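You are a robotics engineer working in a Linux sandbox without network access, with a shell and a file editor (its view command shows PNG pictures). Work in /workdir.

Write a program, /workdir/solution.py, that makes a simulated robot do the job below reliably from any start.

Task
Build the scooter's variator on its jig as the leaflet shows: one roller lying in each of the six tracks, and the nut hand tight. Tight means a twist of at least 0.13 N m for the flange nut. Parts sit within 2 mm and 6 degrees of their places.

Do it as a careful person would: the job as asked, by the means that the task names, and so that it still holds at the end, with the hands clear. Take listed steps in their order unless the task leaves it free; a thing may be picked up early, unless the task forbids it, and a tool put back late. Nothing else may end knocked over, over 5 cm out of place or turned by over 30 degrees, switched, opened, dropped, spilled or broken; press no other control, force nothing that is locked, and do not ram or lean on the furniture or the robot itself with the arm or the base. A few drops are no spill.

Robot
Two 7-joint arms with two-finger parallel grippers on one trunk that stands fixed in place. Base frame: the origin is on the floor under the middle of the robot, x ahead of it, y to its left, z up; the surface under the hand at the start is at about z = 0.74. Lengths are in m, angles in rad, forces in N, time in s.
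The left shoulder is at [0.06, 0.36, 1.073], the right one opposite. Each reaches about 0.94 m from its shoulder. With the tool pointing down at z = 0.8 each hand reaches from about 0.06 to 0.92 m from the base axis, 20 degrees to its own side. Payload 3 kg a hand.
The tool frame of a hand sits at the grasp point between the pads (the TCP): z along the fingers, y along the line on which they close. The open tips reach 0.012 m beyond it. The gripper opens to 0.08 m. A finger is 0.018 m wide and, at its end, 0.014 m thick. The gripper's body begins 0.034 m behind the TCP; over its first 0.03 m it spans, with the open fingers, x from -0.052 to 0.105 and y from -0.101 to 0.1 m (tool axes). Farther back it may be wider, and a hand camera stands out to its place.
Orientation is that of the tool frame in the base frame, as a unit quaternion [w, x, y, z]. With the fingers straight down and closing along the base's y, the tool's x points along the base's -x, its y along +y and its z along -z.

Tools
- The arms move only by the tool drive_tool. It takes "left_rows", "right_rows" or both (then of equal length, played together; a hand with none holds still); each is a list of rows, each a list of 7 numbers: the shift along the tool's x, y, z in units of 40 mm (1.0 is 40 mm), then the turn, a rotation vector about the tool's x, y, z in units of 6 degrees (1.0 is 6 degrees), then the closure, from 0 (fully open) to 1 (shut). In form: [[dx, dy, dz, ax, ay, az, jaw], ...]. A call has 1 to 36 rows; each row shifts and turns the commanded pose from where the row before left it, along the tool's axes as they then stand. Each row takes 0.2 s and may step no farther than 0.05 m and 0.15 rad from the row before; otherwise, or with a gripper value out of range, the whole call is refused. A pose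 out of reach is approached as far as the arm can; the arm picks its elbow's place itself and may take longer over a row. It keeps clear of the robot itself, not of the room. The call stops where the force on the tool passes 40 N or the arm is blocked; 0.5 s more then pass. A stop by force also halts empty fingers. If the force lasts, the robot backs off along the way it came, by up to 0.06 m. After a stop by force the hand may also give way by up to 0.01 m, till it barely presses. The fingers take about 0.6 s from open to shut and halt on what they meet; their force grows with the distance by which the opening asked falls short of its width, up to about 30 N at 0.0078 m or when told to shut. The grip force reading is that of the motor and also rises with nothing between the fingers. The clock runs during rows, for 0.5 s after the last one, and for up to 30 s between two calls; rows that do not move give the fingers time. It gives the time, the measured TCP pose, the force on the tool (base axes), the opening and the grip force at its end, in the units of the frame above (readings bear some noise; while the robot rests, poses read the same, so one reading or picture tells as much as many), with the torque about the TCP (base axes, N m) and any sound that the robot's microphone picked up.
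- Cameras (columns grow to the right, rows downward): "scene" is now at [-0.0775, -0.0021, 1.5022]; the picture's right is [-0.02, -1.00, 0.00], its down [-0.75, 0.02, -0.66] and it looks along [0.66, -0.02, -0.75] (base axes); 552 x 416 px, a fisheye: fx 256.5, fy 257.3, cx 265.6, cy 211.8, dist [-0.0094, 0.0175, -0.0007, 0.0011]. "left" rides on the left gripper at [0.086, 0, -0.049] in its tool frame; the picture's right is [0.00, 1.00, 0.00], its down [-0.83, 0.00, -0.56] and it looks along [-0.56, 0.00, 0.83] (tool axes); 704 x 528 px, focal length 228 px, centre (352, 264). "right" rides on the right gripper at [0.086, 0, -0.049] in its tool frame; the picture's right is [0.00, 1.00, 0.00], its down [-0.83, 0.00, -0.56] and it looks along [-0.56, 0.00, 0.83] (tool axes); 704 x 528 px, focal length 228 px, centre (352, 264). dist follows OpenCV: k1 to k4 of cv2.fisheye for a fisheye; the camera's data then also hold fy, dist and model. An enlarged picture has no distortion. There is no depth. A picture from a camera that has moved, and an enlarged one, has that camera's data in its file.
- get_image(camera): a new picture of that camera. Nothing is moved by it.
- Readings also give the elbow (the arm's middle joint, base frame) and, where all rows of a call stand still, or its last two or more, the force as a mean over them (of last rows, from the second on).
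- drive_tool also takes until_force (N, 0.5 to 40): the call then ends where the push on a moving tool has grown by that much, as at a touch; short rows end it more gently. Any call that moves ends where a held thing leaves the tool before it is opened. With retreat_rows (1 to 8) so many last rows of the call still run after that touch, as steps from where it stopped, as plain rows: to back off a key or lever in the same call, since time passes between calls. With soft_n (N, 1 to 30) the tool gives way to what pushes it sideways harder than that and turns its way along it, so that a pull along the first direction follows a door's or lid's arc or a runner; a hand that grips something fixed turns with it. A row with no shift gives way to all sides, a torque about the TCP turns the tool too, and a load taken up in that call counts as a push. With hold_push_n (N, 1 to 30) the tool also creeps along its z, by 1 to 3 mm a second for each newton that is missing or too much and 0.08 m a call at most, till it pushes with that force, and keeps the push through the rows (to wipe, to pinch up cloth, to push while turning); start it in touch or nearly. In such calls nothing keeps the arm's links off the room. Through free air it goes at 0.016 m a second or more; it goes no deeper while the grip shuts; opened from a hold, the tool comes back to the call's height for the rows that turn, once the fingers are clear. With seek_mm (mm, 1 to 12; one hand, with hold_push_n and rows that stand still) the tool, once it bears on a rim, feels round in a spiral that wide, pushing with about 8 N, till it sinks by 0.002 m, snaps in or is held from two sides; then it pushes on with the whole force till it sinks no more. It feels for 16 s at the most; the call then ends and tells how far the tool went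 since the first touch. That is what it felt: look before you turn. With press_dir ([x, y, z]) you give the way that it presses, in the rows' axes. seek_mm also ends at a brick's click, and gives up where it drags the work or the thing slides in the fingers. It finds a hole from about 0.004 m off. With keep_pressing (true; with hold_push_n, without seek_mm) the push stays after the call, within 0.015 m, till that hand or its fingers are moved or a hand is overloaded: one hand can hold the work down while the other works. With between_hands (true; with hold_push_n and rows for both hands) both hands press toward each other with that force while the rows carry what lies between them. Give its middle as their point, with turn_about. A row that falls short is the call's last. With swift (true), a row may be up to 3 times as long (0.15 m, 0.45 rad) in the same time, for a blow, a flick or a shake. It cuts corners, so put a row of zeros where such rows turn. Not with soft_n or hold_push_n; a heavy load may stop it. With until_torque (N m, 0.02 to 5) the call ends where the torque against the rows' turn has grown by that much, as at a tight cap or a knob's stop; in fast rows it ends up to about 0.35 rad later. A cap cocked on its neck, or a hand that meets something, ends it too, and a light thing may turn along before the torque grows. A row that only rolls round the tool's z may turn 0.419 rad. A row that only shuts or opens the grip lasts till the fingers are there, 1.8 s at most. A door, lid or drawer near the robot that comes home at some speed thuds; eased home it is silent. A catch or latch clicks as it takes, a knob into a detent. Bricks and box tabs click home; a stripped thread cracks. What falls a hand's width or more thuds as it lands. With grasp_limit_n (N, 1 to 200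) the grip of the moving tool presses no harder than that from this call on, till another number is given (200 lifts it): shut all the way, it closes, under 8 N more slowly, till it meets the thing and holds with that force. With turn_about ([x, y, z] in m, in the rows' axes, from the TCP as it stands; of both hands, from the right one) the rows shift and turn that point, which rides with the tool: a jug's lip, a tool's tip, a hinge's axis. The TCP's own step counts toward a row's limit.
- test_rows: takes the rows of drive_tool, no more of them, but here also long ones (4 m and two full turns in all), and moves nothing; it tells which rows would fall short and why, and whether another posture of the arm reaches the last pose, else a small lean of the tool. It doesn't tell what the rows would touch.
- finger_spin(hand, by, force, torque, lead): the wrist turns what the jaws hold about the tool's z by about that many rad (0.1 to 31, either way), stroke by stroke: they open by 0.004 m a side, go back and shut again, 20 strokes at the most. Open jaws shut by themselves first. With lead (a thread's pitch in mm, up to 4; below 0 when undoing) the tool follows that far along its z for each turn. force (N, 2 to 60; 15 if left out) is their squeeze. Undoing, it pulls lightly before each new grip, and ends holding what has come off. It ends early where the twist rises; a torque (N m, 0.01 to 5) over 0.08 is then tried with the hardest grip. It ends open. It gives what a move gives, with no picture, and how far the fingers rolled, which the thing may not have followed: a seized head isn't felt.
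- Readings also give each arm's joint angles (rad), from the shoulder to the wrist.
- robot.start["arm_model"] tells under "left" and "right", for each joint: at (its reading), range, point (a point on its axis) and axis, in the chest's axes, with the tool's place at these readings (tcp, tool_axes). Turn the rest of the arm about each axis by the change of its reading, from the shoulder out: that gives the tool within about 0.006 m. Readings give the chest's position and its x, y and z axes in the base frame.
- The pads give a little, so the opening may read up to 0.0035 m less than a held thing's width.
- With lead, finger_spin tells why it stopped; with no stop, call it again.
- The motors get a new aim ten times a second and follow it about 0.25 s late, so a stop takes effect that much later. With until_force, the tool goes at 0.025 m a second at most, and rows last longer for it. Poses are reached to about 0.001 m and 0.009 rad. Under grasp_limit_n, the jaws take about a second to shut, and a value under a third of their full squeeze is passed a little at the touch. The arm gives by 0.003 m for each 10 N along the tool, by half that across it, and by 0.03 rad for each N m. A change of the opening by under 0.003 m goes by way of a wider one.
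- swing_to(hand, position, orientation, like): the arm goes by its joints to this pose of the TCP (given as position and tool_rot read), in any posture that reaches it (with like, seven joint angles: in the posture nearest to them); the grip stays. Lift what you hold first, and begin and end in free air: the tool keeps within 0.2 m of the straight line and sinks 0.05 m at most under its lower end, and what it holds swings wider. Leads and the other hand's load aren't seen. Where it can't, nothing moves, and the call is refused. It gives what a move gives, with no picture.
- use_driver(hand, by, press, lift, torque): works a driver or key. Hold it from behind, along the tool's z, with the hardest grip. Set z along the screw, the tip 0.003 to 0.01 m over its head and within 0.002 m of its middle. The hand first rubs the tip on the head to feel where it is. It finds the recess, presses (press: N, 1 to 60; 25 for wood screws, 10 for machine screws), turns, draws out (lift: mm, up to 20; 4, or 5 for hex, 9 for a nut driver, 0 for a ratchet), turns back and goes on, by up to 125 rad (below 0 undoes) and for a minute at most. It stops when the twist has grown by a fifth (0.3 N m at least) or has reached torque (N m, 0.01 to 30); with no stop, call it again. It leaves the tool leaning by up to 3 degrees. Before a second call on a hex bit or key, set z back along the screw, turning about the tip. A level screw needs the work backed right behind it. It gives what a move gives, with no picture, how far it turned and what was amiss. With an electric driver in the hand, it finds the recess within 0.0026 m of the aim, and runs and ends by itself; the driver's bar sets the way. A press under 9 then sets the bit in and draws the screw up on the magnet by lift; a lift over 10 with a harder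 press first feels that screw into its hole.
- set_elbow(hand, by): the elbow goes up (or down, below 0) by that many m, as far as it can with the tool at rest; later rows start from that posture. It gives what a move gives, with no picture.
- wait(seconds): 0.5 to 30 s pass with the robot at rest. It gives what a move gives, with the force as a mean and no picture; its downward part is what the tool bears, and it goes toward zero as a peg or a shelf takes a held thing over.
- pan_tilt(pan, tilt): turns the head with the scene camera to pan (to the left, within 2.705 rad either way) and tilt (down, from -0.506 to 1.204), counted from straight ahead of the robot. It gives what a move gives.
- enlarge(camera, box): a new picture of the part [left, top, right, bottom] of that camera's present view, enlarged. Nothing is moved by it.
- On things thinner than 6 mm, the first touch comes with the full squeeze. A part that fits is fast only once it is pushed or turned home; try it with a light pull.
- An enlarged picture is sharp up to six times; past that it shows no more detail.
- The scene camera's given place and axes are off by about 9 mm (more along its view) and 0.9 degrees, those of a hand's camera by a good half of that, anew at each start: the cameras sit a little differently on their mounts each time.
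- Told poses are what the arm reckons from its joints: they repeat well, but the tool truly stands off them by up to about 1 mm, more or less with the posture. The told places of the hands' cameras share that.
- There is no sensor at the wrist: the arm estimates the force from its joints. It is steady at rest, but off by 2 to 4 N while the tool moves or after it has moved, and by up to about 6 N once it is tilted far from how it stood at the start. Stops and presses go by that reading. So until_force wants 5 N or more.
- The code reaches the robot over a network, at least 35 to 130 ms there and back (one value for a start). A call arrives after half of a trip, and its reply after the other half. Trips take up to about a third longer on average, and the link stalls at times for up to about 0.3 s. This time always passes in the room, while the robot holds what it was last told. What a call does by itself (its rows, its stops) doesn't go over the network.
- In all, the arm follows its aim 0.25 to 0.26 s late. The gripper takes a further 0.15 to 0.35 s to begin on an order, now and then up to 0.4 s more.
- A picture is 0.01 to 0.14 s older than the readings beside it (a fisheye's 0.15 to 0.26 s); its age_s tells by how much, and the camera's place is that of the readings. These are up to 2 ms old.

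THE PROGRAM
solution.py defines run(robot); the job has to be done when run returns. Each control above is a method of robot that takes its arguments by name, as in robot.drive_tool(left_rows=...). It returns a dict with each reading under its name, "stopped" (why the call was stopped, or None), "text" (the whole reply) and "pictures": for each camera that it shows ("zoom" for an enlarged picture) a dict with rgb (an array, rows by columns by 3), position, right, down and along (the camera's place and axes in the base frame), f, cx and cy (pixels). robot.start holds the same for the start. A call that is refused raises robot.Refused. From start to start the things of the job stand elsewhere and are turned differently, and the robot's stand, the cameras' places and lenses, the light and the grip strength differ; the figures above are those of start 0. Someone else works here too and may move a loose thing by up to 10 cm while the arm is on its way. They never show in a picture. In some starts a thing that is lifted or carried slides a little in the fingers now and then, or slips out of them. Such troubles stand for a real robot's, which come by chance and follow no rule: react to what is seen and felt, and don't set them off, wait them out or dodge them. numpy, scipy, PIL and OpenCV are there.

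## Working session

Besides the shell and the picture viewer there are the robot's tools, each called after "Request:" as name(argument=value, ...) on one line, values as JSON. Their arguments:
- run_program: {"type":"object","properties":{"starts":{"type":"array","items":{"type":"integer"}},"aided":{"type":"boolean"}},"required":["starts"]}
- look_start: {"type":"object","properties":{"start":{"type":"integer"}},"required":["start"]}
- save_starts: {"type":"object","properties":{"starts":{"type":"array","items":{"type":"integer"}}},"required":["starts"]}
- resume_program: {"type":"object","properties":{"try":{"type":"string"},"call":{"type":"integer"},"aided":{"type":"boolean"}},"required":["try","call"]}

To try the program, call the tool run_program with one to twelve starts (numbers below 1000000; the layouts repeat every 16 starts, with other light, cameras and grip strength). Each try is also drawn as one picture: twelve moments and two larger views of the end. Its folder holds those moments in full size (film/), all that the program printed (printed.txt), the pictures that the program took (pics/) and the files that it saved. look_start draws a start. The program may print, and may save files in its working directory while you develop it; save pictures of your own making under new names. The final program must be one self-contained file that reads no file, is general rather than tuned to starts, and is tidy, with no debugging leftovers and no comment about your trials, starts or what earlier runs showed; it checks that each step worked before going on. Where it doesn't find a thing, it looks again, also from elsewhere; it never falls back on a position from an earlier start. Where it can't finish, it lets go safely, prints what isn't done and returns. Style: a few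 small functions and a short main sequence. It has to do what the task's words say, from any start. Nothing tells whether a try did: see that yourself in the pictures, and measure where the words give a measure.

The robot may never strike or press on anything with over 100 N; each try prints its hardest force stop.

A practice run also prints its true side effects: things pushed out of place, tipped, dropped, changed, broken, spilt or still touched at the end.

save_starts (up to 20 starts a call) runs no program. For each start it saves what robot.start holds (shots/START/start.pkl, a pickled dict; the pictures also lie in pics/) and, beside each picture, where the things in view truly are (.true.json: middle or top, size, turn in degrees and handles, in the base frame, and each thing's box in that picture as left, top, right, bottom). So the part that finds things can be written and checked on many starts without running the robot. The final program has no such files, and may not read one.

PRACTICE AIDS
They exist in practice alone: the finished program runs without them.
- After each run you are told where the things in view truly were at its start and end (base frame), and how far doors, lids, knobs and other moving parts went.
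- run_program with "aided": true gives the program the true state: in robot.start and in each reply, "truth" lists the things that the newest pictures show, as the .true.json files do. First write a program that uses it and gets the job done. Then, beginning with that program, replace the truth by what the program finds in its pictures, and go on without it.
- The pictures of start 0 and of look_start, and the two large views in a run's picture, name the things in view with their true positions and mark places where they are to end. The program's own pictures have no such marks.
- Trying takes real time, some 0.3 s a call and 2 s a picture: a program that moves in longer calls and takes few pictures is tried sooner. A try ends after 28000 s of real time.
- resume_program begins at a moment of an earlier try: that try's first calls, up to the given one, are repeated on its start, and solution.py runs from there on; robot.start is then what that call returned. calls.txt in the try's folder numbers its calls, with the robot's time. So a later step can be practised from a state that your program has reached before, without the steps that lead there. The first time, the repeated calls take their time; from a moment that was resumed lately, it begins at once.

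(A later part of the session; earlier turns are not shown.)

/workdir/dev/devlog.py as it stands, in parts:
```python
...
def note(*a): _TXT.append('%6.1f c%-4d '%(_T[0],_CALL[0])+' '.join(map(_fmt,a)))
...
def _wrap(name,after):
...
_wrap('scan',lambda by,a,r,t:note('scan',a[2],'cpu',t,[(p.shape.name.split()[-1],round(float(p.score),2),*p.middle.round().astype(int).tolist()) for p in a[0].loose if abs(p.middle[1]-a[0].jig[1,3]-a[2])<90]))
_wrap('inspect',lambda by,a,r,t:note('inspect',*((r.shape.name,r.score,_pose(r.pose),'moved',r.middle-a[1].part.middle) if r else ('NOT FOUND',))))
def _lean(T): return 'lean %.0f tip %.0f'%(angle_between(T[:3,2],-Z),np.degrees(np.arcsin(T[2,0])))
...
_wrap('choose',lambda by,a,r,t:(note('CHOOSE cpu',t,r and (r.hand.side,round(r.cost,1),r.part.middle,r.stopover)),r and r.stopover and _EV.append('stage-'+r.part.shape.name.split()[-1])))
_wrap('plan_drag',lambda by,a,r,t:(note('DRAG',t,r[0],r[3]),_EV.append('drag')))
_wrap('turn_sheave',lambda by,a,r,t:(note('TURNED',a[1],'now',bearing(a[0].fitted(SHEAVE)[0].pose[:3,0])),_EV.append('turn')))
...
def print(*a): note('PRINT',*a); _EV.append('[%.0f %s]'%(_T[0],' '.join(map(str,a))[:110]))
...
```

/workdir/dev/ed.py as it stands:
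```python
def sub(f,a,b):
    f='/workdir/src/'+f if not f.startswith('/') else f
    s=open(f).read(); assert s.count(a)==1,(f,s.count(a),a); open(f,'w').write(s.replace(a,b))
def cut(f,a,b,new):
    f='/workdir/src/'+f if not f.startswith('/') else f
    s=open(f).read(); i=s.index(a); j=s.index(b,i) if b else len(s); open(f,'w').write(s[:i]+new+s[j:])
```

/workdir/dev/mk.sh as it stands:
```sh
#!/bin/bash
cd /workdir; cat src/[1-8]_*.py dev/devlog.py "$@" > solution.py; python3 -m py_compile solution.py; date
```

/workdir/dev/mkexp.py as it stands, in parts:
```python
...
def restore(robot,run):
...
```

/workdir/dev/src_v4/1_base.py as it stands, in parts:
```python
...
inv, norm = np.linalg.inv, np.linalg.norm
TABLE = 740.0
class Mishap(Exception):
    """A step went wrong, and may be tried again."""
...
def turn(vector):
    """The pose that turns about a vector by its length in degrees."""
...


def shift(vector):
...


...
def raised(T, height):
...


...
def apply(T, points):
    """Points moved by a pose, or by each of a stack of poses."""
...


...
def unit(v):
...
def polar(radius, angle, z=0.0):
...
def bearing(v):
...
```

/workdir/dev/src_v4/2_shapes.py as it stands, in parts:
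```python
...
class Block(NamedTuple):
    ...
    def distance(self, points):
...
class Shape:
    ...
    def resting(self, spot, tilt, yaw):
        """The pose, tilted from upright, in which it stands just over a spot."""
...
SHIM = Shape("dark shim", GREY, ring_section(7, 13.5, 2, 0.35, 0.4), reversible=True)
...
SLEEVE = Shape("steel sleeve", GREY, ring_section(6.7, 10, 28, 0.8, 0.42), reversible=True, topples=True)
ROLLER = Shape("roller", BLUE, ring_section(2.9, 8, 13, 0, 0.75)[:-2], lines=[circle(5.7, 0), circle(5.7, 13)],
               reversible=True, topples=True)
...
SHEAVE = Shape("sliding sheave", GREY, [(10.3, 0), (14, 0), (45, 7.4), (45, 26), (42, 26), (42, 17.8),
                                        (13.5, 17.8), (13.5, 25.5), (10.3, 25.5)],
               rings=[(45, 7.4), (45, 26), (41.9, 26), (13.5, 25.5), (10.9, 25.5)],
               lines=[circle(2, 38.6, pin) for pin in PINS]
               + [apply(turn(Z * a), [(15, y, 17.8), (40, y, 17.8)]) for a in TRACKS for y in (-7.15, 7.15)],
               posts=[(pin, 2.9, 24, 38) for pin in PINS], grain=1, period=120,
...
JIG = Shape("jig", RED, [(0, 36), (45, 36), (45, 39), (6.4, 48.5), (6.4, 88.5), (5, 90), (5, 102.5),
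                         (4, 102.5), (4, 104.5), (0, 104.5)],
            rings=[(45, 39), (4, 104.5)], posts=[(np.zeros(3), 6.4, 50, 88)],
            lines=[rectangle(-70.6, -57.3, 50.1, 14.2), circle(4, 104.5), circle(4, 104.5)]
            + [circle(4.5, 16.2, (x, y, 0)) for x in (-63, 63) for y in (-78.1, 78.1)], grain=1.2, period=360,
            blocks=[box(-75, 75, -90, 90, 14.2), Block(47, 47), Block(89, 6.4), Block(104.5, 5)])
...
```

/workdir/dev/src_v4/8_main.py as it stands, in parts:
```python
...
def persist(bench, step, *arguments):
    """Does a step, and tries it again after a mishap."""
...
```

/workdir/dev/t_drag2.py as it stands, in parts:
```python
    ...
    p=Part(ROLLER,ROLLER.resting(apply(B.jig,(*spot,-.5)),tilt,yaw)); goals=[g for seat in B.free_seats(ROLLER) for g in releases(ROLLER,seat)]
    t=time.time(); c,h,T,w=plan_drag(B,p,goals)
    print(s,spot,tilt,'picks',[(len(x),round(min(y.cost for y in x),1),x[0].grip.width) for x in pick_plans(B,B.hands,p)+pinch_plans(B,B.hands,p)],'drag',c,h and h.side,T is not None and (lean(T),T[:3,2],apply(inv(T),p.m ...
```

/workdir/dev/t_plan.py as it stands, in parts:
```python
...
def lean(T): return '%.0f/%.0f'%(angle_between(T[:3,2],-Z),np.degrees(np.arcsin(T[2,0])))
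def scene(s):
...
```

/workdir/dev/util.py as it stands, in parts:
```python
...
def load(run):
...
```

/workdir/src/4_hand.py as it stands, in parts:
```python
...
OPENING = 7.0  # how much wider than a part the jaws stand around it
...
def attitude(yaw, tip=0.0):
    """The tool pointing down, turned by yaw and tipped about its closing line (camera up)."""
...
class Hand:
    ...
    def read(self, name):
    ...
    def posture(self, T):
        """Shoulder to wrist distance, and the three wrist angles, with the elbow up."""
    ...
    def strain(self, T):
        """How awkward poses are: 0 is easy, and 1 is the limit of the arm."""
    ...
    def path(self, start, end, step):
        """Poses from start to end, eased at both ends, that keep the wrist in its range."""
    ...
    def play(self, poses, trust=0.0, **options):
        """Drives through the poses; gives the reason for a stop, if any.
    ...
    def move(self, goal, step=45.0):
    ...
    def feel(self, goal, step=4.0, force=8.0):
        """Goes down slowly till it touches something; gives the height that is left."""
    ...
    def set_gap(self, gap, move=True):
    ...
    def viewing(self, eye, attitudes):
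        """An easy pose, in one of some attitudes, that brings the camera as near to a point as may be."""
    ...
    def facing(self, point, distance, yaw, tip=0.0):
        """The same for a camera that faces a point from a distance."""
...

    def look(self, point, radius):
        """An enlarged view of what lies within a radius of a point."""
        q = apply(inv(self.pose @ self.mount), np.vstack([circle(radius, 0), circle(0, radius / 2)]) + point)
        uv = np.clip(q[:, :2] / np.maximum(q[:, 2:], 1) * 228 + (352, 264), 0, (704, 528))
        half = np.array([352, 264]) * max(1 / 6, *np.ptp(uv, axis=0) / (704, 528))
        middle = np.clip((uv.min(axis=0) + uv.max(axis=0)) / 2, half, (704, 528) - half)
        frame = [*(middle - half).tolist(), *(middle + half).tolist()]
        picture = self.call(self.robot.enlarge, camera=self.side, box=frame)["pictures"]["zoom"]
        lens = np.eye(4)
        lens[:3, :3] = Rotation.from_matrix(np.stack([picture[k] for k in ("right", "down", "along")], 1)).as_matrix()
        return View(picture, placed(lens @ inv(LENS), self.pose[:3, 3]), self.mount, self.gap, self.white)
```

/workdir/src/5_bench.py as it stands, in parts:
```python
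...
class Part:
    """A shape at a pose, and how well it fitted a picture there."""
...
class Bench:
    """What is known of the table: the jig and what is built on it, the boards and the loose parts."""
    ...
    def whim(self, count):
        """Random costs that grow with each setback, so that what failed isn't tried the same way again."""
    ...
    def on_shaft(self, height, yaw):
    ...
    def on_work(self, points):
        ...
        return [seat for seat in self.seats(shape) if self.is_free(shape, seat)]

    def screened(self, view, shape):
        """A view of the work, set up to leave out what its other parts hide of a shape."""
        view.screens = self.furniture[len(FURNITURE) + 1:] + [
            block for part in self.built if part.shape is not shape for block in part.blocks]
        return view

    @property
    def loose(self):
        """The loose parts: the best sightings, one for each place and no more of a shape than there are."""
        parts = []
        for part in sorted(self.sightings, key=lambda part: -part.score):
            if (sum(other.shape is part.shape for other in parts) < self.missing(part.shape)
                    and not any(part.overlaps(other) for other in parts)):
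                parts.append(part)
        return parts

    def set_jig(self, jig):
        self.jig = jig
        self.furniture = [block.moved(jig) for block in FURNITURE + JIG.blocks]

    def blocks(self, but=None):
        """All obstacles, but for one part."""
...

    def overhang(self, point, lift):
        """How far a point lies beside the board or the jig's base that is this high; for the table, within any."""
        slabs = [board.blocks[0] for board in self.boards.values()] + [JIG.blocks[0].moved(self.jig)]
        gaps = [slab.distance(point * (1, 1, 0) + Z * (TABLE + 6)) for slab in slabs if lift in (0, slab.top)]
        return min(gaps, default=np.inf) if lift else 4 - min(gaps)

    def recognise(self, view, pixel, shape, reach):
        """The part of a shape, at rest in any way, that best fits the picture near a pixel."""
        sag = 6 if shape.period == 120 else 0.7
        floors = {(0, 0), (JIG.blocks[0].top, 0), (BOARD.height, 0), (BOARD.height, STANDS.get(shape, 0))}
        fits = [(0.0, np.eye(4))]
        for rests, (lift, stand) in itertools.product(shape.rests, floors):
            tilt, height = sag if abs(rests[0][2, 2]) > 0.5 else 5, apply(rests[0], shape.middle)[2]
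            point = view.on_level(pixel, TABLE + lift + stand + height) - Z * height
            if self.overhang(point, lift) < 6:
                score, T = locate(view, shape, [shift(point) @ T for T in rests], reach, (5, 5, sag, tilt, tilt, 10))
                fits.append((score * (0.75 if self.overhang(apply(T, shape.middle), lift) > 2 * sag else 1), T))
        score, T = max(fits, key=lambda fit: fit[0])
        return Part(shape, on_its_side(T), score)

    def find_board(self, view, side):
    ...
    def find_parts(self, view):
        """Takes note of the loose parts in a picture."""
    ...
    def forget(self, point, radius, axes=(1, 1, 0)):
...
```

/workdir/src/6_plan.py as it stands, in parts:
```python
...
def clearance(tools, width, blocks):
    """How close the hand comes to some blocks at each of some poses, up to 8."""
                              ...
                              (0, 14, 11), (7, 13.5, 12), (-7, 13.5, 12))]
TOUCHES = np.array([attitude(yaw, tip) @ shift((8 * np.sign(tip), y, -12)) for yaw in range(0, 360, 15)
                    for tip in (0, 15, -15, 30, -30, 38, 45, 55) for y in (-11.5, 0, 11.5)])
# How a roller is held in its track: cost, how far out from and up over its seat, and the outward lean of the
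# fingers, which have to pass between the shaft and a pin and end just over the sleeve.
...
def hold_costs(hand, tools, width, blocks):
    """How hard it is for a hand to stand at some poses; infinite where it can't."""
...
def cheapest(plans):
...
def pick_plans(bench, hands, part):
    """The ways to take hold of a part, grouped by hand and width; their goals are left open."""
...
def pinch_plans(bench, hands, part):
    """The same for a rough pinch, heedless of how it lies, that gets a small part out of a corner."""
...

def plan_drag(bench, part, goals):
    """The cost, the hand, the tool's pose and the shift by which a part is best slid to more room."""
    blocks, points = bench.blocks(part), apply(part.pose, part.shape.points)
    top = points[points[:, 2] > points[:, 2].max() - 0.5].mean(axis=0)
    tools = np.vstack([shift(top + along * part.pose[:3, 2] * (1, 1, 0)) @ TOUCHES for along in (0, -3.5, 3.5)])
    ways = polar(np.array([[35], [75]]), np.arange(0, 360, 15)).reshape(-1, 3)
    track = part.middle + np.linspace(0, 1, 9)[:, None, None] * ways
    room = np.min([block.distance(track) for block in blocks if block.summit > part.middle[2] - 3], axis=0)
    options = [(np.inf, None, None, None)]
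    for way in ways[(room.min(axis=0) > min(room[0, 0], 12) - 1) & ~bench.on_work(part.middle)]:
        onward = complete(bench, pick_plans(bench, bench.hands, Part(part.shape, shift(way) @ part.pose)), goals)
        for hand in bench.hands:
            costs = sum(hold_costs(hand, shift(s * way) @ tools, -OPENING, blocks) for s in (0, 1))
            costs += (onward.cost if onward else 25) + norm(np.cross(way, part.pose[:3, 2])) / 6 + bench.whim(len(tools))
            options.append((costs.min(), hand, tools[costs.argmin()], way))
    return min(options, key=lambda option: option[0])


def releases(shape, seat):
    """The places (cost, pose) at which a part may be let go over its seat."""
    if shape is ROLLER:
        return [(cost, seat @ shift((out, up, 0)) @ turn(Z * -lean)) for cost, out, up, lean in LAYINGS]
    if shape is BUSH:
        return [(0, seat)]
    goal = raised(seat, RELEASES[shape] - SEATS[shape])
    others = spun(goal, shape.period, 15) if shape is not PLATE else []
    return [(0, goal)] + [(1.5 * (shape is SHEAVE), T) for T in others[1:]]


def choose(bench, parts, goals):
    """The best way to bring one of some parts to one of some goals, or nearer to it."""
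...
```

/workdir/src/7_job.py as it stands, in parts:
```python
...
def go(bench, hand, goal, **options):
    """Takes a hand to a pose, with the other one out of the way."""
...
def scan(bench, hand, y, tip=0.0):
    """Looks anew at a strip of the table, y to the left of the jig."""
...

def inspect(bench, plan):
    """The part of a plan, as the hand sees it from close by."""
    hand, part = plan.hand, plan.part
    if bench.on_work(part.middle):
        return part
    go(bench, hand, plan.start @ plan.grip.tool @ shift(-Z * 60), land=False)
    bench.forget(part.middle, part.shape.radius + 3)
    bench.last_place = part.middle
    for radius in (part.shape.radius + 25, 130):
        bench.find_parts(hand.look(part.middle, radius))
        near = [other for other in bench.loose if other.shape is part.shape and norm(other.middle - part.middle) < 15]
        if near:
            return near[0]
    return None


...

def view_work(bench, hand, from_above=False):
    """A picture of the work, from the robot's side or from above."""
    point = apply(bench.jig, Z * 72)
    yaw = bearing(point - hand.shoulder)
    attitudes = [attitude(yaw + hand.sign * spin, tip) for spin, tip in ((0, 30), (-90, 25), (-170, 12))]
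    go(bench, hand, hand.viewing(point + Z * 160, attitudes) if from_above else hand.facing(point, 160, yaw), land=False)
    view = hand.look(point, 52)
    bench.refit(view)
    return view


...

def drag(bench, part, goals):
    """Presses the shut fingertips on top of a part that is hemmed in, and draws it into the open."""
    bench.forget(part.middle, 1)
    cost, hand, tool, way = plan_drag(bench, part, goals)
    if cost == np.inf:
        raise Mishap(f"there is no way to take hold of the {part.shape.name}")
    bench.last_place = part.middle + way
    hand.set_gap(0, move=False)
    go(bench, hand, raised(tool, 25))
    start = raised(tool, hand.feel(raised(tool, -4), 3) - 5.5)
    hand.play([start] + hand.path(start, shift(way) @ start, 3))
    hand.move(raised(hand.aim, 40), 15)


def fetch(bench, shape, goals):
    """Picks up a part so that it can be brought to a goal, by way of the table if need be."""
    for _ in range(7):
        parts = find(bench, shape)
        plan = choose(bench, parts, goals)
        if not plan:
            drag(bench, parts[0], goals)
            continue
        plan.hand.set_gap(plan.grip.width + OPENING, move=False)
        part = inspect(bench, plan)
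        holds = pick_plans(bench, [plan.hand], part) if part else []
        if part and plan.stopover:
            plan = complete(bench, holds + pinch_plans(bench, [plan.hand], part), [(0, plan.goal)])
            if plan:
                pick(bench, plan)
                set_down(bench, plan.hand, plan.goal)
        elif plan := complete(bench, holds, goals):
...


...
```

View /tmp/m.png

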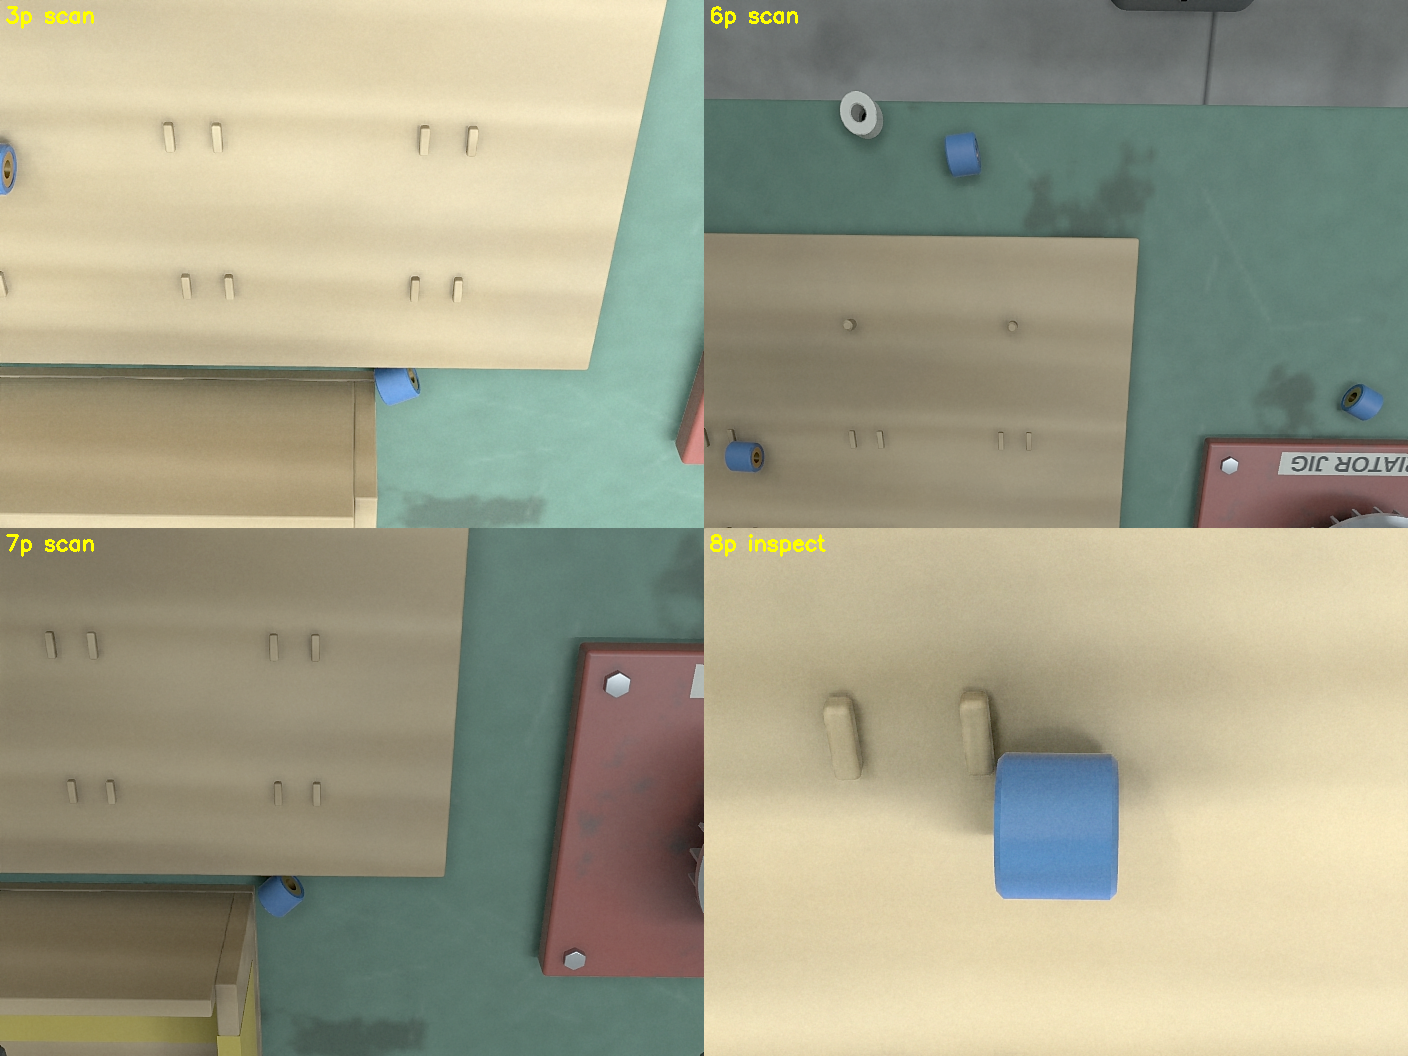

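```bash
cd /workdir; python3 - <<'E'
import sys; sys.path.insert(0,'dev')
from ed import *
cut('6_plan.py','TOUCHES =','# How a roller is held','''# Shut fingers that push along x with the lowest edge of one side at the origin.
SHOVES = np.array([shift((-14, side, 0)) @ attitude(yaw, tip) @ shift((9 * np.sign(tip), 0, -12))
                   for yaw in (90, -90) for tip in (0, 10, -10, 20, -20, 30, -30, 45) for side in (0, -3, 3)])
''')
cut('6_plan.py','def plan_drag','def releases','''def plan_shove(bench, part, goals):
    """The cost, the hand, the tool's first pose and the shift by which a part is best pushed into more room."""
    blocks, points = bench.blocks(part), apply(part.pose, part.shape.points) - part.middle
    heights = points[:, 2].min() + 1, max(points[:, 2].max() - 2.8, points[:, 2].min() + 1)
    options = [(np.inf, None, None, None)]
    for way in polar(np.array([[35], [70]]), np.arange(0, 360, 15)).reshape(-1, 3):
        track = part.middle + np.linspace(0, 1, 12)[:, None] * way
        room = np.min([block.distance(track) for block in blocks if block.summit > part.middle[2] - 3], axis=0)
        if room.min() < min(room[0], 12) - 1 or bench.on_work(part.middle):
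            continue
        rear = part.middle + unit(way) * ((points @ unit(way)).min() - 3)
        tools = np.vstack([shift(rear + Z * height) @ turn(Z * bearing(way)) @ SHOVES for height in heights])
        moved = Part(part.shape, shift(way) @ part.pose)
        onward = cheapest(itertools.chain(*pick_plans(bench, bench.hands, moved), *pinch_plans(bench, bench.hands, moved)))
        for hand in bench.hands:
            costs = sum(hold_costs(hand, shift(s * way) @ tools, -OPENING, blocks) for s in (0, 0.3, 1)) / 3
            costs += (onward.cost if onward else 25) + np.repeat((0, 3), len(SHOVES)) + bench.whim(len(tools))
            options.append((costs.min(), hand, tools[costs.argmin()], way + 3 * unit(way)))
    return min(options, key=lambda option: option[0])


''')
sub('6_plan.py','def plan_shove(bench, part, goals):','def plan_shove(bench, part):')
cut('7_job.py','def inspect(','    bench.forget(part.middle, part.shape.radius + 3)\n    bench.last','''def inspect(bench, hand, part, pose):
    """A part as a hand sees it from a pose close by."""
    if bench.on_work(part.middle):
        return part
    go(bench, hand, pose, land=False)
''')
cut('7_job.py','def view_work','    view = hand.look(point, 52)','''def view_work(bench, hand, from_above=False):
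    """A picture of the work, from the robot's side or from above."""
    point = apply(bench.jig, Z * 72)
    pose = hand.above(point) if from_above else hand.facing(point, 160, bearing(point - hand.shoulder))
    go(bench, hand, pose, land=False)
''')
sub('4_hand.py','''    def look(self, point, radius):''','''    def above(self, point):
        """The same for a camera right above a point."""
        yaw = bearing(point - self.shoulder)
        return self.viewing(point + Z * 160, [attitude(yaw + self.sign * spin, tip)
                                              for spin, tip in ((0, 30), (-90, 25), (-170, 12))])

    def look(self, point, radius):''')
cut('7_job.py','def drag(','def fetch','''def shove(bench, part, goals):
    """Looks closely at a part that seems hemmed in and, if it is, pushes it into the open."""
    hand = bench.hands[int(part.middle[1] > 0)]
    hand.set_gap(60, move=False)
    part = inspect(bench, hand, part, hand.above(part.middle))
    if not part or choose(bench, [part], goals):
        return
    cost, hand, tool, way = plan_shove(bench, part)
    if cost == np.inf:
        raise Mishap(f"there is no way to take hold of the {part.shape.name}")
    hand.set_gap(0, move=False)
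    go(bench, hand, raised(tool, 30))
    bench.forget(part.middle, 1)
    bench.last_place = part.middle + way
    tool = raised(tool, max(hand.feel(tool), 0))
    hand.play(hand.path(tool, shift(way) @ tool, 3), until_force=25)
    hand.move(shift(Z * 40 - 3 * unit(way)) @ hand.aim, 15)


''')
sub('7_job.py',"            drag(bench, parts[0], goals)","            shove(bench, parts[0], goals)")
sub('7_job.py',"        part = inspect(bench, plan)\n","        part = inspect(bench, plan.hand, plan.part, plan.start @ plan.grip.tool @ shift(-Z * 60))\n")
sub('5_bench.py','''    def overhang(self, point, lift):
        """How far a point lies beside the board or the jig's base that is this high; for the table, within any."""
        slabs = [board.blocks[0] for board in self.boards.values()] + [JIG.blocks[0].moved(self.jig)]
        gaps = [slab.distance(point * (1, 1, 0) + Z * (TABLE + 6)) for slab in slabs if lift in (0, slab.top)]
''','''    @property
    def slabs(self):
        return [board.blocks[0] for board in self.boards.values()] + [JIG.blocks[0].moved(self.jig)]

    def overhang(self, point, lift):
        """How far a point lies beside the board or the jig's base that is this high; for the table, within any."""
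        gaps = [slab.distance(point * (1, 1, 0) + Z * (TABLE + 6)) for slab in self.slabs if lift in (0, slab.top)]
''')
sub('5_bench.py','''            if self.overhang(point, lift) < 6:
''','''            if self.overhang(point, lift) < 6:
                view.screens = [slab for slab in self.slabs if not lift and slab.distance(point + Z) < 25]
''')
s=open('dev/devlog.py').read()
s=s.replace("_wrap('plan_drag',lambda by,a,r,t:(note('DRAG',t,r[0],r[3]),_EV.append('drag')))","_wrap('plan_shove',lambda by,a,r,t:(note('SHOVE',t,r[0],r[3],r[1] and _lean(r[2])),_EV.append('shove')))").replace("r.middle-a[1].part.middle","r.middle-a[2].middle")
open('dev/devlog.py','w').write(s)
s=open('dev/t_drag2.py').read().replace('plan_drag(B,p,goals)','plan_shove(B,p)').replace('apply(inv(T),p.middle+Z*8)','(T[:3,3]-B.jig[:3,3]).round()'); open('dev/t_drag2.py','w').write(s)
E
python3 dev/t_drag2.py; cat > /tmp/v.py <<'E'
import sys; sys.path.insert(0,'/workdir/dev')
from util import *
from t_plan import R
for run,ks in (('033_start101',(3,7)),('032_start101',(3,6,8))):
  V=load(run); B=Bench([]); B.set_jig(shift((714.35,-9.96,740))@turn(Z*-.1)); B.find_board(V[1],-1)
  for k in ks:
    B.sightings=[]; B.find_parts(V[k]); print(run,k,[(p.middle.round(1),round(p.score,2),p.pose[:3,2]) for p in B.loose if p.middle[0]>730])
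E
python3 /tmp/v.py
```

```text
import 0.9695761203765869 {'dark shim': 60, 'bright washer': 70, 'steel sleeve': 170, 'sliding sheave': 44, 'ramp plate': 328, 'guide bush': 637, 'flange nut': 400, 'pin': 55, 'roller': 180}
5 (35.4, -206) 90 picks [] drag 11.526386298028111 right ('45/45', array([ 0.35, -0.61, -0.71]), array([  11., -214.,   28.])) [32.91 19.    0.  ] 2.9045534133911133
5 (42.7, -207.3) 90 picks [] drag inf None False None 3.4465694427490234
5 (34, -198) 0 picks [] drag inf None False None 3.6874897480010986
10 (44.8, -201) 90 picks [] drag inf None False None 1.238438367843628
10 (34, -230) 90 picks [] drag inf None False None 0.9828155040740967
10 (60, -206) 90 picks [] drag inf None False None 1.447432279586792
10 (60, -206) 0 picks [] drag inf None False None 1.568375587463379
import 0.004328727722167969 {'dark shim': 60, 'bright washer': 70, 'steel sleeve': 170, 'sliding sheave': 44, 'ramp plate': 328, 'guide bush': 637, 'flange nut': 400, 'pin': 55, 'roller': 180}
033_start101 3 [(array([ 748.8, -216.8,  748. ]), np.float64(0.59), array([-0.45,  0.89, -0.01]))]
033_start101 7 [(array([ 749.8, -213.1,  748. ]), np.float64(0.59), array([-0.71,  0.7 , -0.01]))]
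032_start101 3 [(array([ 748.8, -216.8,  748. ]), np.float64(0.56), array([-0.45,  0.9 , -0.  ]))]
032_start101 6 [(array([ 749.3, -216.2,  748.4]), np.float64(0.61), array([-0.44,  0.9 , -0.  ]))]
032_start101 8 [(array([ 753.2, -213.3,  748. ]), np.float64(0.6), array([-0.44,  0.9 ,  0.  ]))]
```

```bash
cd /workdir; cat > /tmp/d.py <<'E'
import sys; sys.path.insert(0,'/workdir/dev')
from t_plan import *
s,spot,tilt,yaw=10,(44.8,-201),90,70
B=scene(s); B.forget(apply(B.jig,(40,-205,0)),20); B.built=[Part(SHEAVE,B.on_shaft(49.2,62))]
part=Part(ROLLER,ROLLER.resting(apply(B.jig,(*spot,-.5)),tilt,yaw))
blocks, points = B.blocks(part), apply(part.pose, part.shape.points) - part.middle
heights = points[:, 2].min() + 1, max(points[:, 2].max() - 2.8, points[:, 2].min() + 1); print(heights,part.middle,B.jig[:3,3])
for way in polar(35, np.arange(0, 360, 15)).reshape(-1, 3):
    track = part.middle + np.linspace(0, 1, 12)[:, None] * way
    room = np.min([block.distance(track) for block in blocks if block.summit > part.middle[2] - 3], axis=0)
    if room.min() < min(room[0], 12) - 1: continue
    rear = part.middle + unit(way) * ((points @ unit(way)).min() - 3)
    tools = np.vstack([shift(rear + Z * height) @ turn(Z * bearing(way)) @ SHOVES for height in heights])
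    r=np.array([clearance(shift(s*way)@tools,-7,blocks) for s in (0,.3,1)])
    for k in np.argsort(-r.min(0))[:4]:
        T=tools[k]; print(bearing(way).round(),k,lean(T),r[:,k],[(h.strain(T).round(2),np.round(h.posture(T))) for h in B.hands[:1]])
E
python3 /tmp/d.py
```

```text
import 0.7317283153533936 {'dark shim': 60, 'bright washer': 70, 'steel sleeve': 170, 'sliding sheave': 44, 'ramp plate': 328, 'guide bush': 637, 'flange nut': 400, 'pin': 55, 'roller': 180}
(np.float64(-6.950224647993082), np.float64(5.2)) [ 858.89 -309.8   748.  ] [ 814.19 -108.78  740.  ]
0.0 71 45/45 [1.9  1.91 4.27] [(np.float64(1.24), array([727.,  44.,  84., -64.]))]
0.0 65 30/30 [1.9  1.41 1.41] [(np.float64(0.95), array([711.,  32.,  70., -66.]))]
0.0 69 45/45 [1.9  1.27 1.27] [(np.float64(1.22), array([726.,  44.,  84., -64.]))]
0.0 92 30/-30 [1.1 1.1 1.1] [(np.float64(1.31), array([711.,  32.,  70., 114.]))]
60.0 50 0/-0 [-5.01 -5.26 -5.8 ] [(np.float64(0.81), array([ 704.,    0.,   59., -148.]))]
60.0 74 0/-0 [-5.01 -5.26 -5.8 ] [(np.float64(0.81), array([704.,   0.,  59.,  32.]))]
60.0 71 45/45 [-6.16 -6.16  5.97] [(np.float64(0.74), array([656.,  95.,  22., -61.]))]
60.0 23 45/45 [-6.16 -6.16 -3.92] [(np.float64(0.75), array([660.,  96.,  22., -60.]))]
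75.0 77 10/10 [-8.06 -8.19 -8.55] [(np.float64(1.42), array([737.,   3.,  81.,  16.]))]
75.0 56 10/-10 [-9.28 -9.28 -9.28] [(np.float64(1.42), array([ 737.,    3.,   81., -164.]))]
75.0 74 0/-0 [-9.62 -9.74 -8.96] [(np.float64(0.92), array([709.,   0.,  61.,  17.]))]
75.0 50 0/-0 [-9.62 -9.74 -8.96] [(np.float64(0.92), array([ 709.,    0.,   61., -163.]))]
90.0 56 10/-10 [-12.06 -12.06  -8.37] [(np.float64(1.56), array([ 744.,    0.,   81., -178.]))]
90.0 77 10/10 [-12.06 -12.06  -8.37] [(np.float64(1.55), array([744.,   0.,  81.,   2.]))]
90.0 75 10/10 [-13.52 -13.52 -11.37] [(np.float64(1.61), array([747.,   0.,  81.,   2.]))]
90.0 54 10/-10 [-13.52 -13.52 -11.37] [(np.float64(1.62), array([ 747.,    0.,   81., -178.]))]
```

```bash
cd /workdir; python3 - <<'E'
import sys; sys.path.insert(0,'dev')
from ed import *
cut('6_plan.py','# Shut fingers that push','# How a roller is held','''# Shut fingers that push along x with the lowest corner of one side, or drag with their lowest edge, at the origin.
PUSHES = np.array([shift((-14, side, 0)) @ attitude(yaw, tip) @ shift((9 * np.sign(tip), 0, -12))
                   for yaw in (90, -90) for tip in (0, 10, -10, 20, -20, 30, -30, 45) for side in (0, -3, 3)])
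DRAGS = np.array([attitude(yaw, tip) @ shift((9 * np.sign(tip), side, -12))
                  for yaw in range(0, 360, 15) for tip in (0, 15, -15, 30, -30, 45) for side in (0, -9, 9)])
''')
cut('6_plan.py','def plan_shove','def releases','''def plan_shove(bench, part):
    """The cost, the hand, the tool's first pose and the shift by which a part is best slid into more room."""
    blocks, points = bench.blocks(part), apply(part.pose, part.shape.points) - part.middle
    foot, top = points[:, 2].min() + 1, points[:, 2].max() - 2.5
    options = [(np.inf, None, None, None)]
    for way in polar(np.array([[25], [45], [75]]), np.arange(0, 360, 15)).reshape(-1, 3):
        track = part.middle + np.linspace(0, 1, 12)[:, None] * way
        room = np.min([block.distance(track) for block in blocks if block.summit > part.middle[2] - 3], axis=0)
        if room.min() < min(room[0], 11) - 1 or bench.on_work(part.middle):
            continue
        rear = turn(Z * bearing(way)) @ shift(X * ((points @ unit(way)).min() - 3)) @ PUSHES
        kinds = [(0, raised(rear, foot)), (3, raised(rear, max(foot, top))),
                 (3 + norm(np.cross(way, part.pose[:3, 2])) / 4, raised(DRAGS, top + 1.5))]
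        moved = Part(part.shape, shift(way) @ part.pose)
        holds = pick_plans(bench, bench.hands, moved) or pinch_plans(bench, bench.hands, moved)
        onward = cheapest(sum(holds, [])).cost if holds else 25
        for hand, (cost, tools) in itertools.product(bench.hands, kinds):
            tools = shift(part.middle) @ tools
            costs = sum(hold_costs(hand, shift(s * way) @ tools, -OPENING, blocks) for s in (0, 0.3, 1)) / 3
            costs += cost + onward + bench.whim(len(tools))
            options.append((costs.min(), hand, tools[costs.argmin()], way))
    return min(options, key=lambda option: option[0])


''')
E
python3 dev/t_drag2.py; grep -n "CHECK sliding" runs/028_start106/log.txt; grep -n "CHECK sliding" runs/028_start110/log.txt
```

```text
import 0.7497577667236328 {'dark shim': 60, 'bright washer': 70, 'steel sleeve': 170, 'sliding sheave': 44, 'ramp plate': 328, 'guide bush': 637, 'flange nut': 400, 'pin': 55, 'roller': 180}
5 (35.4, -206) 90 picks [] drag 16.041636838939095 right ('45/45', array([ 0.18, -0.68, -0.71]), array([   9., -208.,   28.])) [24.15  6.47  0.  ] 4.855708599090576
5 (42.7, -207.3) 90 picks [] drag inf None False None 4.6781134605407715
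5 (34, -198) 0 picks [] drag 12.68747870198851 right ('15/15', array([ 0.07, -0.25, -0.97]), array([  36., -203.,   26.])) [21.65 12.5   0.  ] 4.299242973327637
10 (44.8, -201) 90 picks [] drag 8.548804375466117 right ('30/30', array([ 0.43, -0.25, -0.87]), array([  51., -194.,   30.])) [ 6.47 24.15  0.  ] 1.9460384845733643
10 (34, -230) 90 picks [] drag inf None False None 1.510817527770996
10 (60, -206) 90 picks [] drag inf None False None 3.357105016708374
10 (60, -206) 0 picks [] drag inf None False None 3.3618834018707275
183: 221.8 c117  CHECK sliding sheave True missing 0 [([-0.4, -0.1, 62.3], 1.0)] strays []grep: runs/028_start110/log.txt: No such file or directory
```

```bash
cd /workdir; python3 - <<'E'
import sys; sys.path.insert(0,'dev')
from ed import *
cut('6_plan.py','        kinds = [','        moved =','''        kinds = [(0, 0, raised(rear, foot)), (3, 0, raised(rear, max(foot, top - 2.5))),
                 (3 + norm(np.cross(way, part.pose[:3, 2])) / 4, 2.5, raised(DRAGS, top))]
''')
sub('6_plan.py',"points[:, 2].max() - 2.5\n","points[:, 2].max()\n")
sub('6_plan.py',"for hand, (cost, tools) in itertools.product(bench.hands, kinds):","for hand, (cost, push, tools) in itertools.product(bench.hands, kinds):")
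sub('6_plan.py',"options.append((costs.min(), hand, tools[costs.argmin()], way))\n    return min(options, key=lambda option: option[0])\n\n\ndef releases","options.append((costs.min(), hand, raised(tools[costs.argmin()], -push), way))\n    return min(options, key=lambda option: option[0])\n\n\ndef releases")
sub('7_job.py','''    tool = raised(tool, max(hand.feel(tool), 0))
''','''    if hand.feel(tool) > 4:
        raise Mishap(f"something is in the way of the fingers at the {part.shape.name}")
''')
E
python3 dev/t_drag2.py
cat > dev/x8.py <<'E'
def body(robot):
    run='028_start101' if robot.start['time']<200 else '028_start106'
    B=restore(robot,run); h=B.hands[0]
    B.built=[Part(SHIM,B.on_shaft(47,0)),Part(SLEEVE,B.on_shaft(49,0)),Part(SHEAVE,B.on_shaft(49.2,62))]
    h.set_gap(45,move=False); view_work(B,h,True)
    scan(B,h,-225); scan(B,h,-75)
    global find
    old=find
    def find(b,shape):
        for k in range(2):
            near=[p for p in b.loose if p.shape is ROLLER and 15<apply(inv(b.jig),p.middle)[0] and -260<apply(inv(b.jig),p.middle)[1]<-90]
            if near: return near
            scan(b,h,-190,10)
        return old(b,shape)
    persist(B,build_in,ROLLER)
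E
python3 dev/mkexp.py dev/x8.py 028_start101 028_start106
```

```text
import 0.7443580627441406 {'dark shim': 60, 'bright washer': 70, 'steel sleeve': 170, 'sliding sheave': 44, 'ramp plate': 328, 'guide bush': 637, 'flange nut': 400, 'pin': 55, 'roller': 180}
5 (35.4, -206) 90 picks [] drag 16.041636838939095 right ('45/45', array([ 0.18, -0.68, -0.71]), array([   9., -208.,   28.])) [24.15  6.47  0.  ] 4.472164630889893
5 (42.7, -207.3) 90 picks [] drag inf None False None 4.66185450553894
5 (34, -198) 0 picks [] drag 12.687600835306887 right ('15/15', array([ 0.07, -0.25, -0.97]), array([  36., -203.,   24.])) [21.65 12.5   0.  ] 4.584904432296753
10 (44.8, -201) 90 picks [] drag 8.535383578947924 right ('30/30', array([ 0.43, -0.25, -0.87]), array([  51., -194.,   28.])) [ 6.47 24.15  0.  ] 2.0252861976623535
10 (34, -230) 90 picks [] drag inf None False None 1.5827677249908447
10 (60, -206) 90 picks [] drag inf None False None 3.254991292953491
10 (60, -206) 0 picks [] drag inf None False None 3.0940678119659424
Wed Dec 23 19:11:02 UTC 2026
```

Request:
resume_program(try="028_start101", call=103)

```text
start 101: the program ran to its end; ended at 472 s after 88 calls; force stops 0; side effects: none; picture: runs/034_start101/film.png
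truly, at the start (base frame, m): dark shim middle [0.576, 0.369, 0.763], turned -95.0 degrees; steel sleeve middle [0.664, 0.109, 0.754], turned -98.0 degrees; sliding sheave middle [0.566, 0.456, 0.759], turned 163.0 degrees; ramp plate middle [0.658, 0.197, 0.77], turned -95.0 degrees; bright washer middle [0.565, 0.239, 0.763], turned -95.0 degrees; roller weight middle [0.618, -0.02, 0.748], turned -26.0 degrees; roller weight middle [0.549, -0.372, 0.76], turned -48.0 degrees; roller weight middle [0.648, -0.349, 0.76], turned 177.0 degrees; roller weight middle [0.75, -0.216, 0.748], turned -153.0 degrees; roller weight middle [0.507, -0.226, 0.748], turned 8.0 degrees; roller weight middle [0.71, -0.422, 0.76], turned 6.0 degrees; guide bush middle [0.493, -0.269, 0.747], turned 57.0 degrees; guide bush middle [0.499, -0.005, 0.747], turned -47.0 degrees; guide bush middle [0.507, -0.378, 0.747], turned -116.0 degrees; flange nut middle [0.705, 0.414, 0.75], turned 176.0 degrees; roller board middle [0.64, -0.285, 0.749], turned -90.0 degrees
truly, at the end (base frame, m): steel sleeve middle [0.715, -0.01, 0.803], turned -85.0 degrees; sliding sheave middle [0.715, -0.01, 0.808], turned 152.0 degrees; ramp plate middle [0.658, 0.197, 0.77], turned -95.0 degrees; bright washer middle [0.565, 0.239, 0.763], turned -95.0 degrees; roller weight middle [0.618, -0.02, 0.748], turned -26.0 degrees; roller weight middle [0.648, -0.349, 0.76], turned 177.0 degrees; roller weight middle [0.696, 0.001, 0.807], turned -29.0 degrees; roller weight middle [0.507, -0.226, 0.748], turned 8.0 degrees; roller weight middle [0.71, -0.422, 0.76], turned 6.0 degrees; guide bush middle [0.493, -0.269, 0.747], turned 57.0 degrees; guide bush middle [0.499, -0.005, 0.747], turned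 -47.0 degrees; variator jig middle [0.715, -0.01, 0.792], turned -90.0 degrees; sheave board middle [0.627, 0.264, 0.753], turned -95.0 degrees; variator leaflet middle [1.0, 0.003, 0.873], turned -91.0 degrees; yellow wiping cloth middle [0.844, 0.291, 0.756], its own corners [[0.803, 0.328, 0.741], [0.889, 0.298, 0.741], [0.786, 0.236, 0.766], [0.737, 0.33, 0.742]], 32% lying open; roller board middle [0.64, -0.285, 0.749], turned -90.0 degrees
sim 472 real 553 cpu 136 shove stage-roller [243 Setback: something is in the way of the fingers at the roller.] stage-roller stage-roller stage-roller stage-roller stage-roller stage-roller shove [379 Setback: the roller could not be brought into a good grip.] stage-roller
```

Request:
resume_program(try="028_start106", call=117)

```text
start 106: the program ran to its end; ended at 333 s after 50 calls; force stops 0; side effects: none; picture: runs/035_start106/film.png
truly, at the start (base frame, m): dark shim middle [0.658, 0.252, 0.763], turned -90.0 degrees; steel sleeve middle [0.656, -0.039, 0.754], turned -22.0 degrees; sliding sheave middle [0.758, 0.222, 0.771], turned -90.0 degrees; ramp plate middle [0.753, 0.087, 0.77], turned -90.0 degrees; bright washer middle [0.658, 0.122, 0.763], turned -90.0 degrees; roller weight middle [0.628, -0.295, 0.746], turned -90.0 degrees; roller weight middle [0.86, -0.311, 0.748], turned 160.0 degrees; roller weight middle [0.758, -0.513, 0.76], turned -51.0 degrees; roller weight middle [0.821, -0.233, 0.748], turned 73.0 degrees; roller weight middle [0.669, -0.423, 0.76], turned -180.0 degrees; roller weight middle [0.601, -0.268, 0.748], turned -130.0 degrees; guide bush middle [0.898, -0.285, 0.747], turned 82.0 degrees; guide bush middle [0.716, -0.17, 0.747], turned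 -95.0 degrees; guide bush middle [0.626, -0.404, 0.747], turned 68.0 degrees; flange nut middle [0.635, -0.148, 0.747], turned -137.0 degrees; sheave board middle [0.718, 0.152, 0.753], turned -90.0 degrees
truly, at the end (base frame, m): dark shim middle [0.815, -0.11, 0.788], turned -141.0 degrees; steel sleeve middle [0.815, -0.11, 0.803], turned 114.0 degrees; sliding sheave middle [0.814, -0.11, 0.808], turned 32.0 degrees; ramp plate middle [0.753, 0.087, 0.77], turned -90.0 degrees; bright washer middle [0.658, 0.122, 0.763], turned -90.0 degrees; roller weight middle [0.628, -0.295, 0.746], turned -90.0 degrees; roller weight middle [0.796, -0.1, 0.807], turned 151.0 degrees; roller weight middle [0.758, -0.513, 0.76], turned -51.0 degrees; roller weight middle [0.821, -0.233, 0.748], turned 73.0 degrees; roller weight middle [0.669, -0.423, 0.76], turned -180.0 degrees; roller weight middle [0.601, -0.268, 0.748], turned -130.0 degrees; guide bush middle [0.898, -0.285, 0.747], turned 82.0 degrees; guide bush middle [0.716, -0.17, 0.747], turned -95.0 degrees; guide bush middle [0.626, -0.404, 0.747], turned 68.0 degrees; flange nut middle [0.635, -0.148, 0.747], turned -137.0 degrees; variator jig middle [0.815, -0.11, 0.792], turned -90.0 degrees
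sim 333 real 137 cpu 16 shove stage-roller
```

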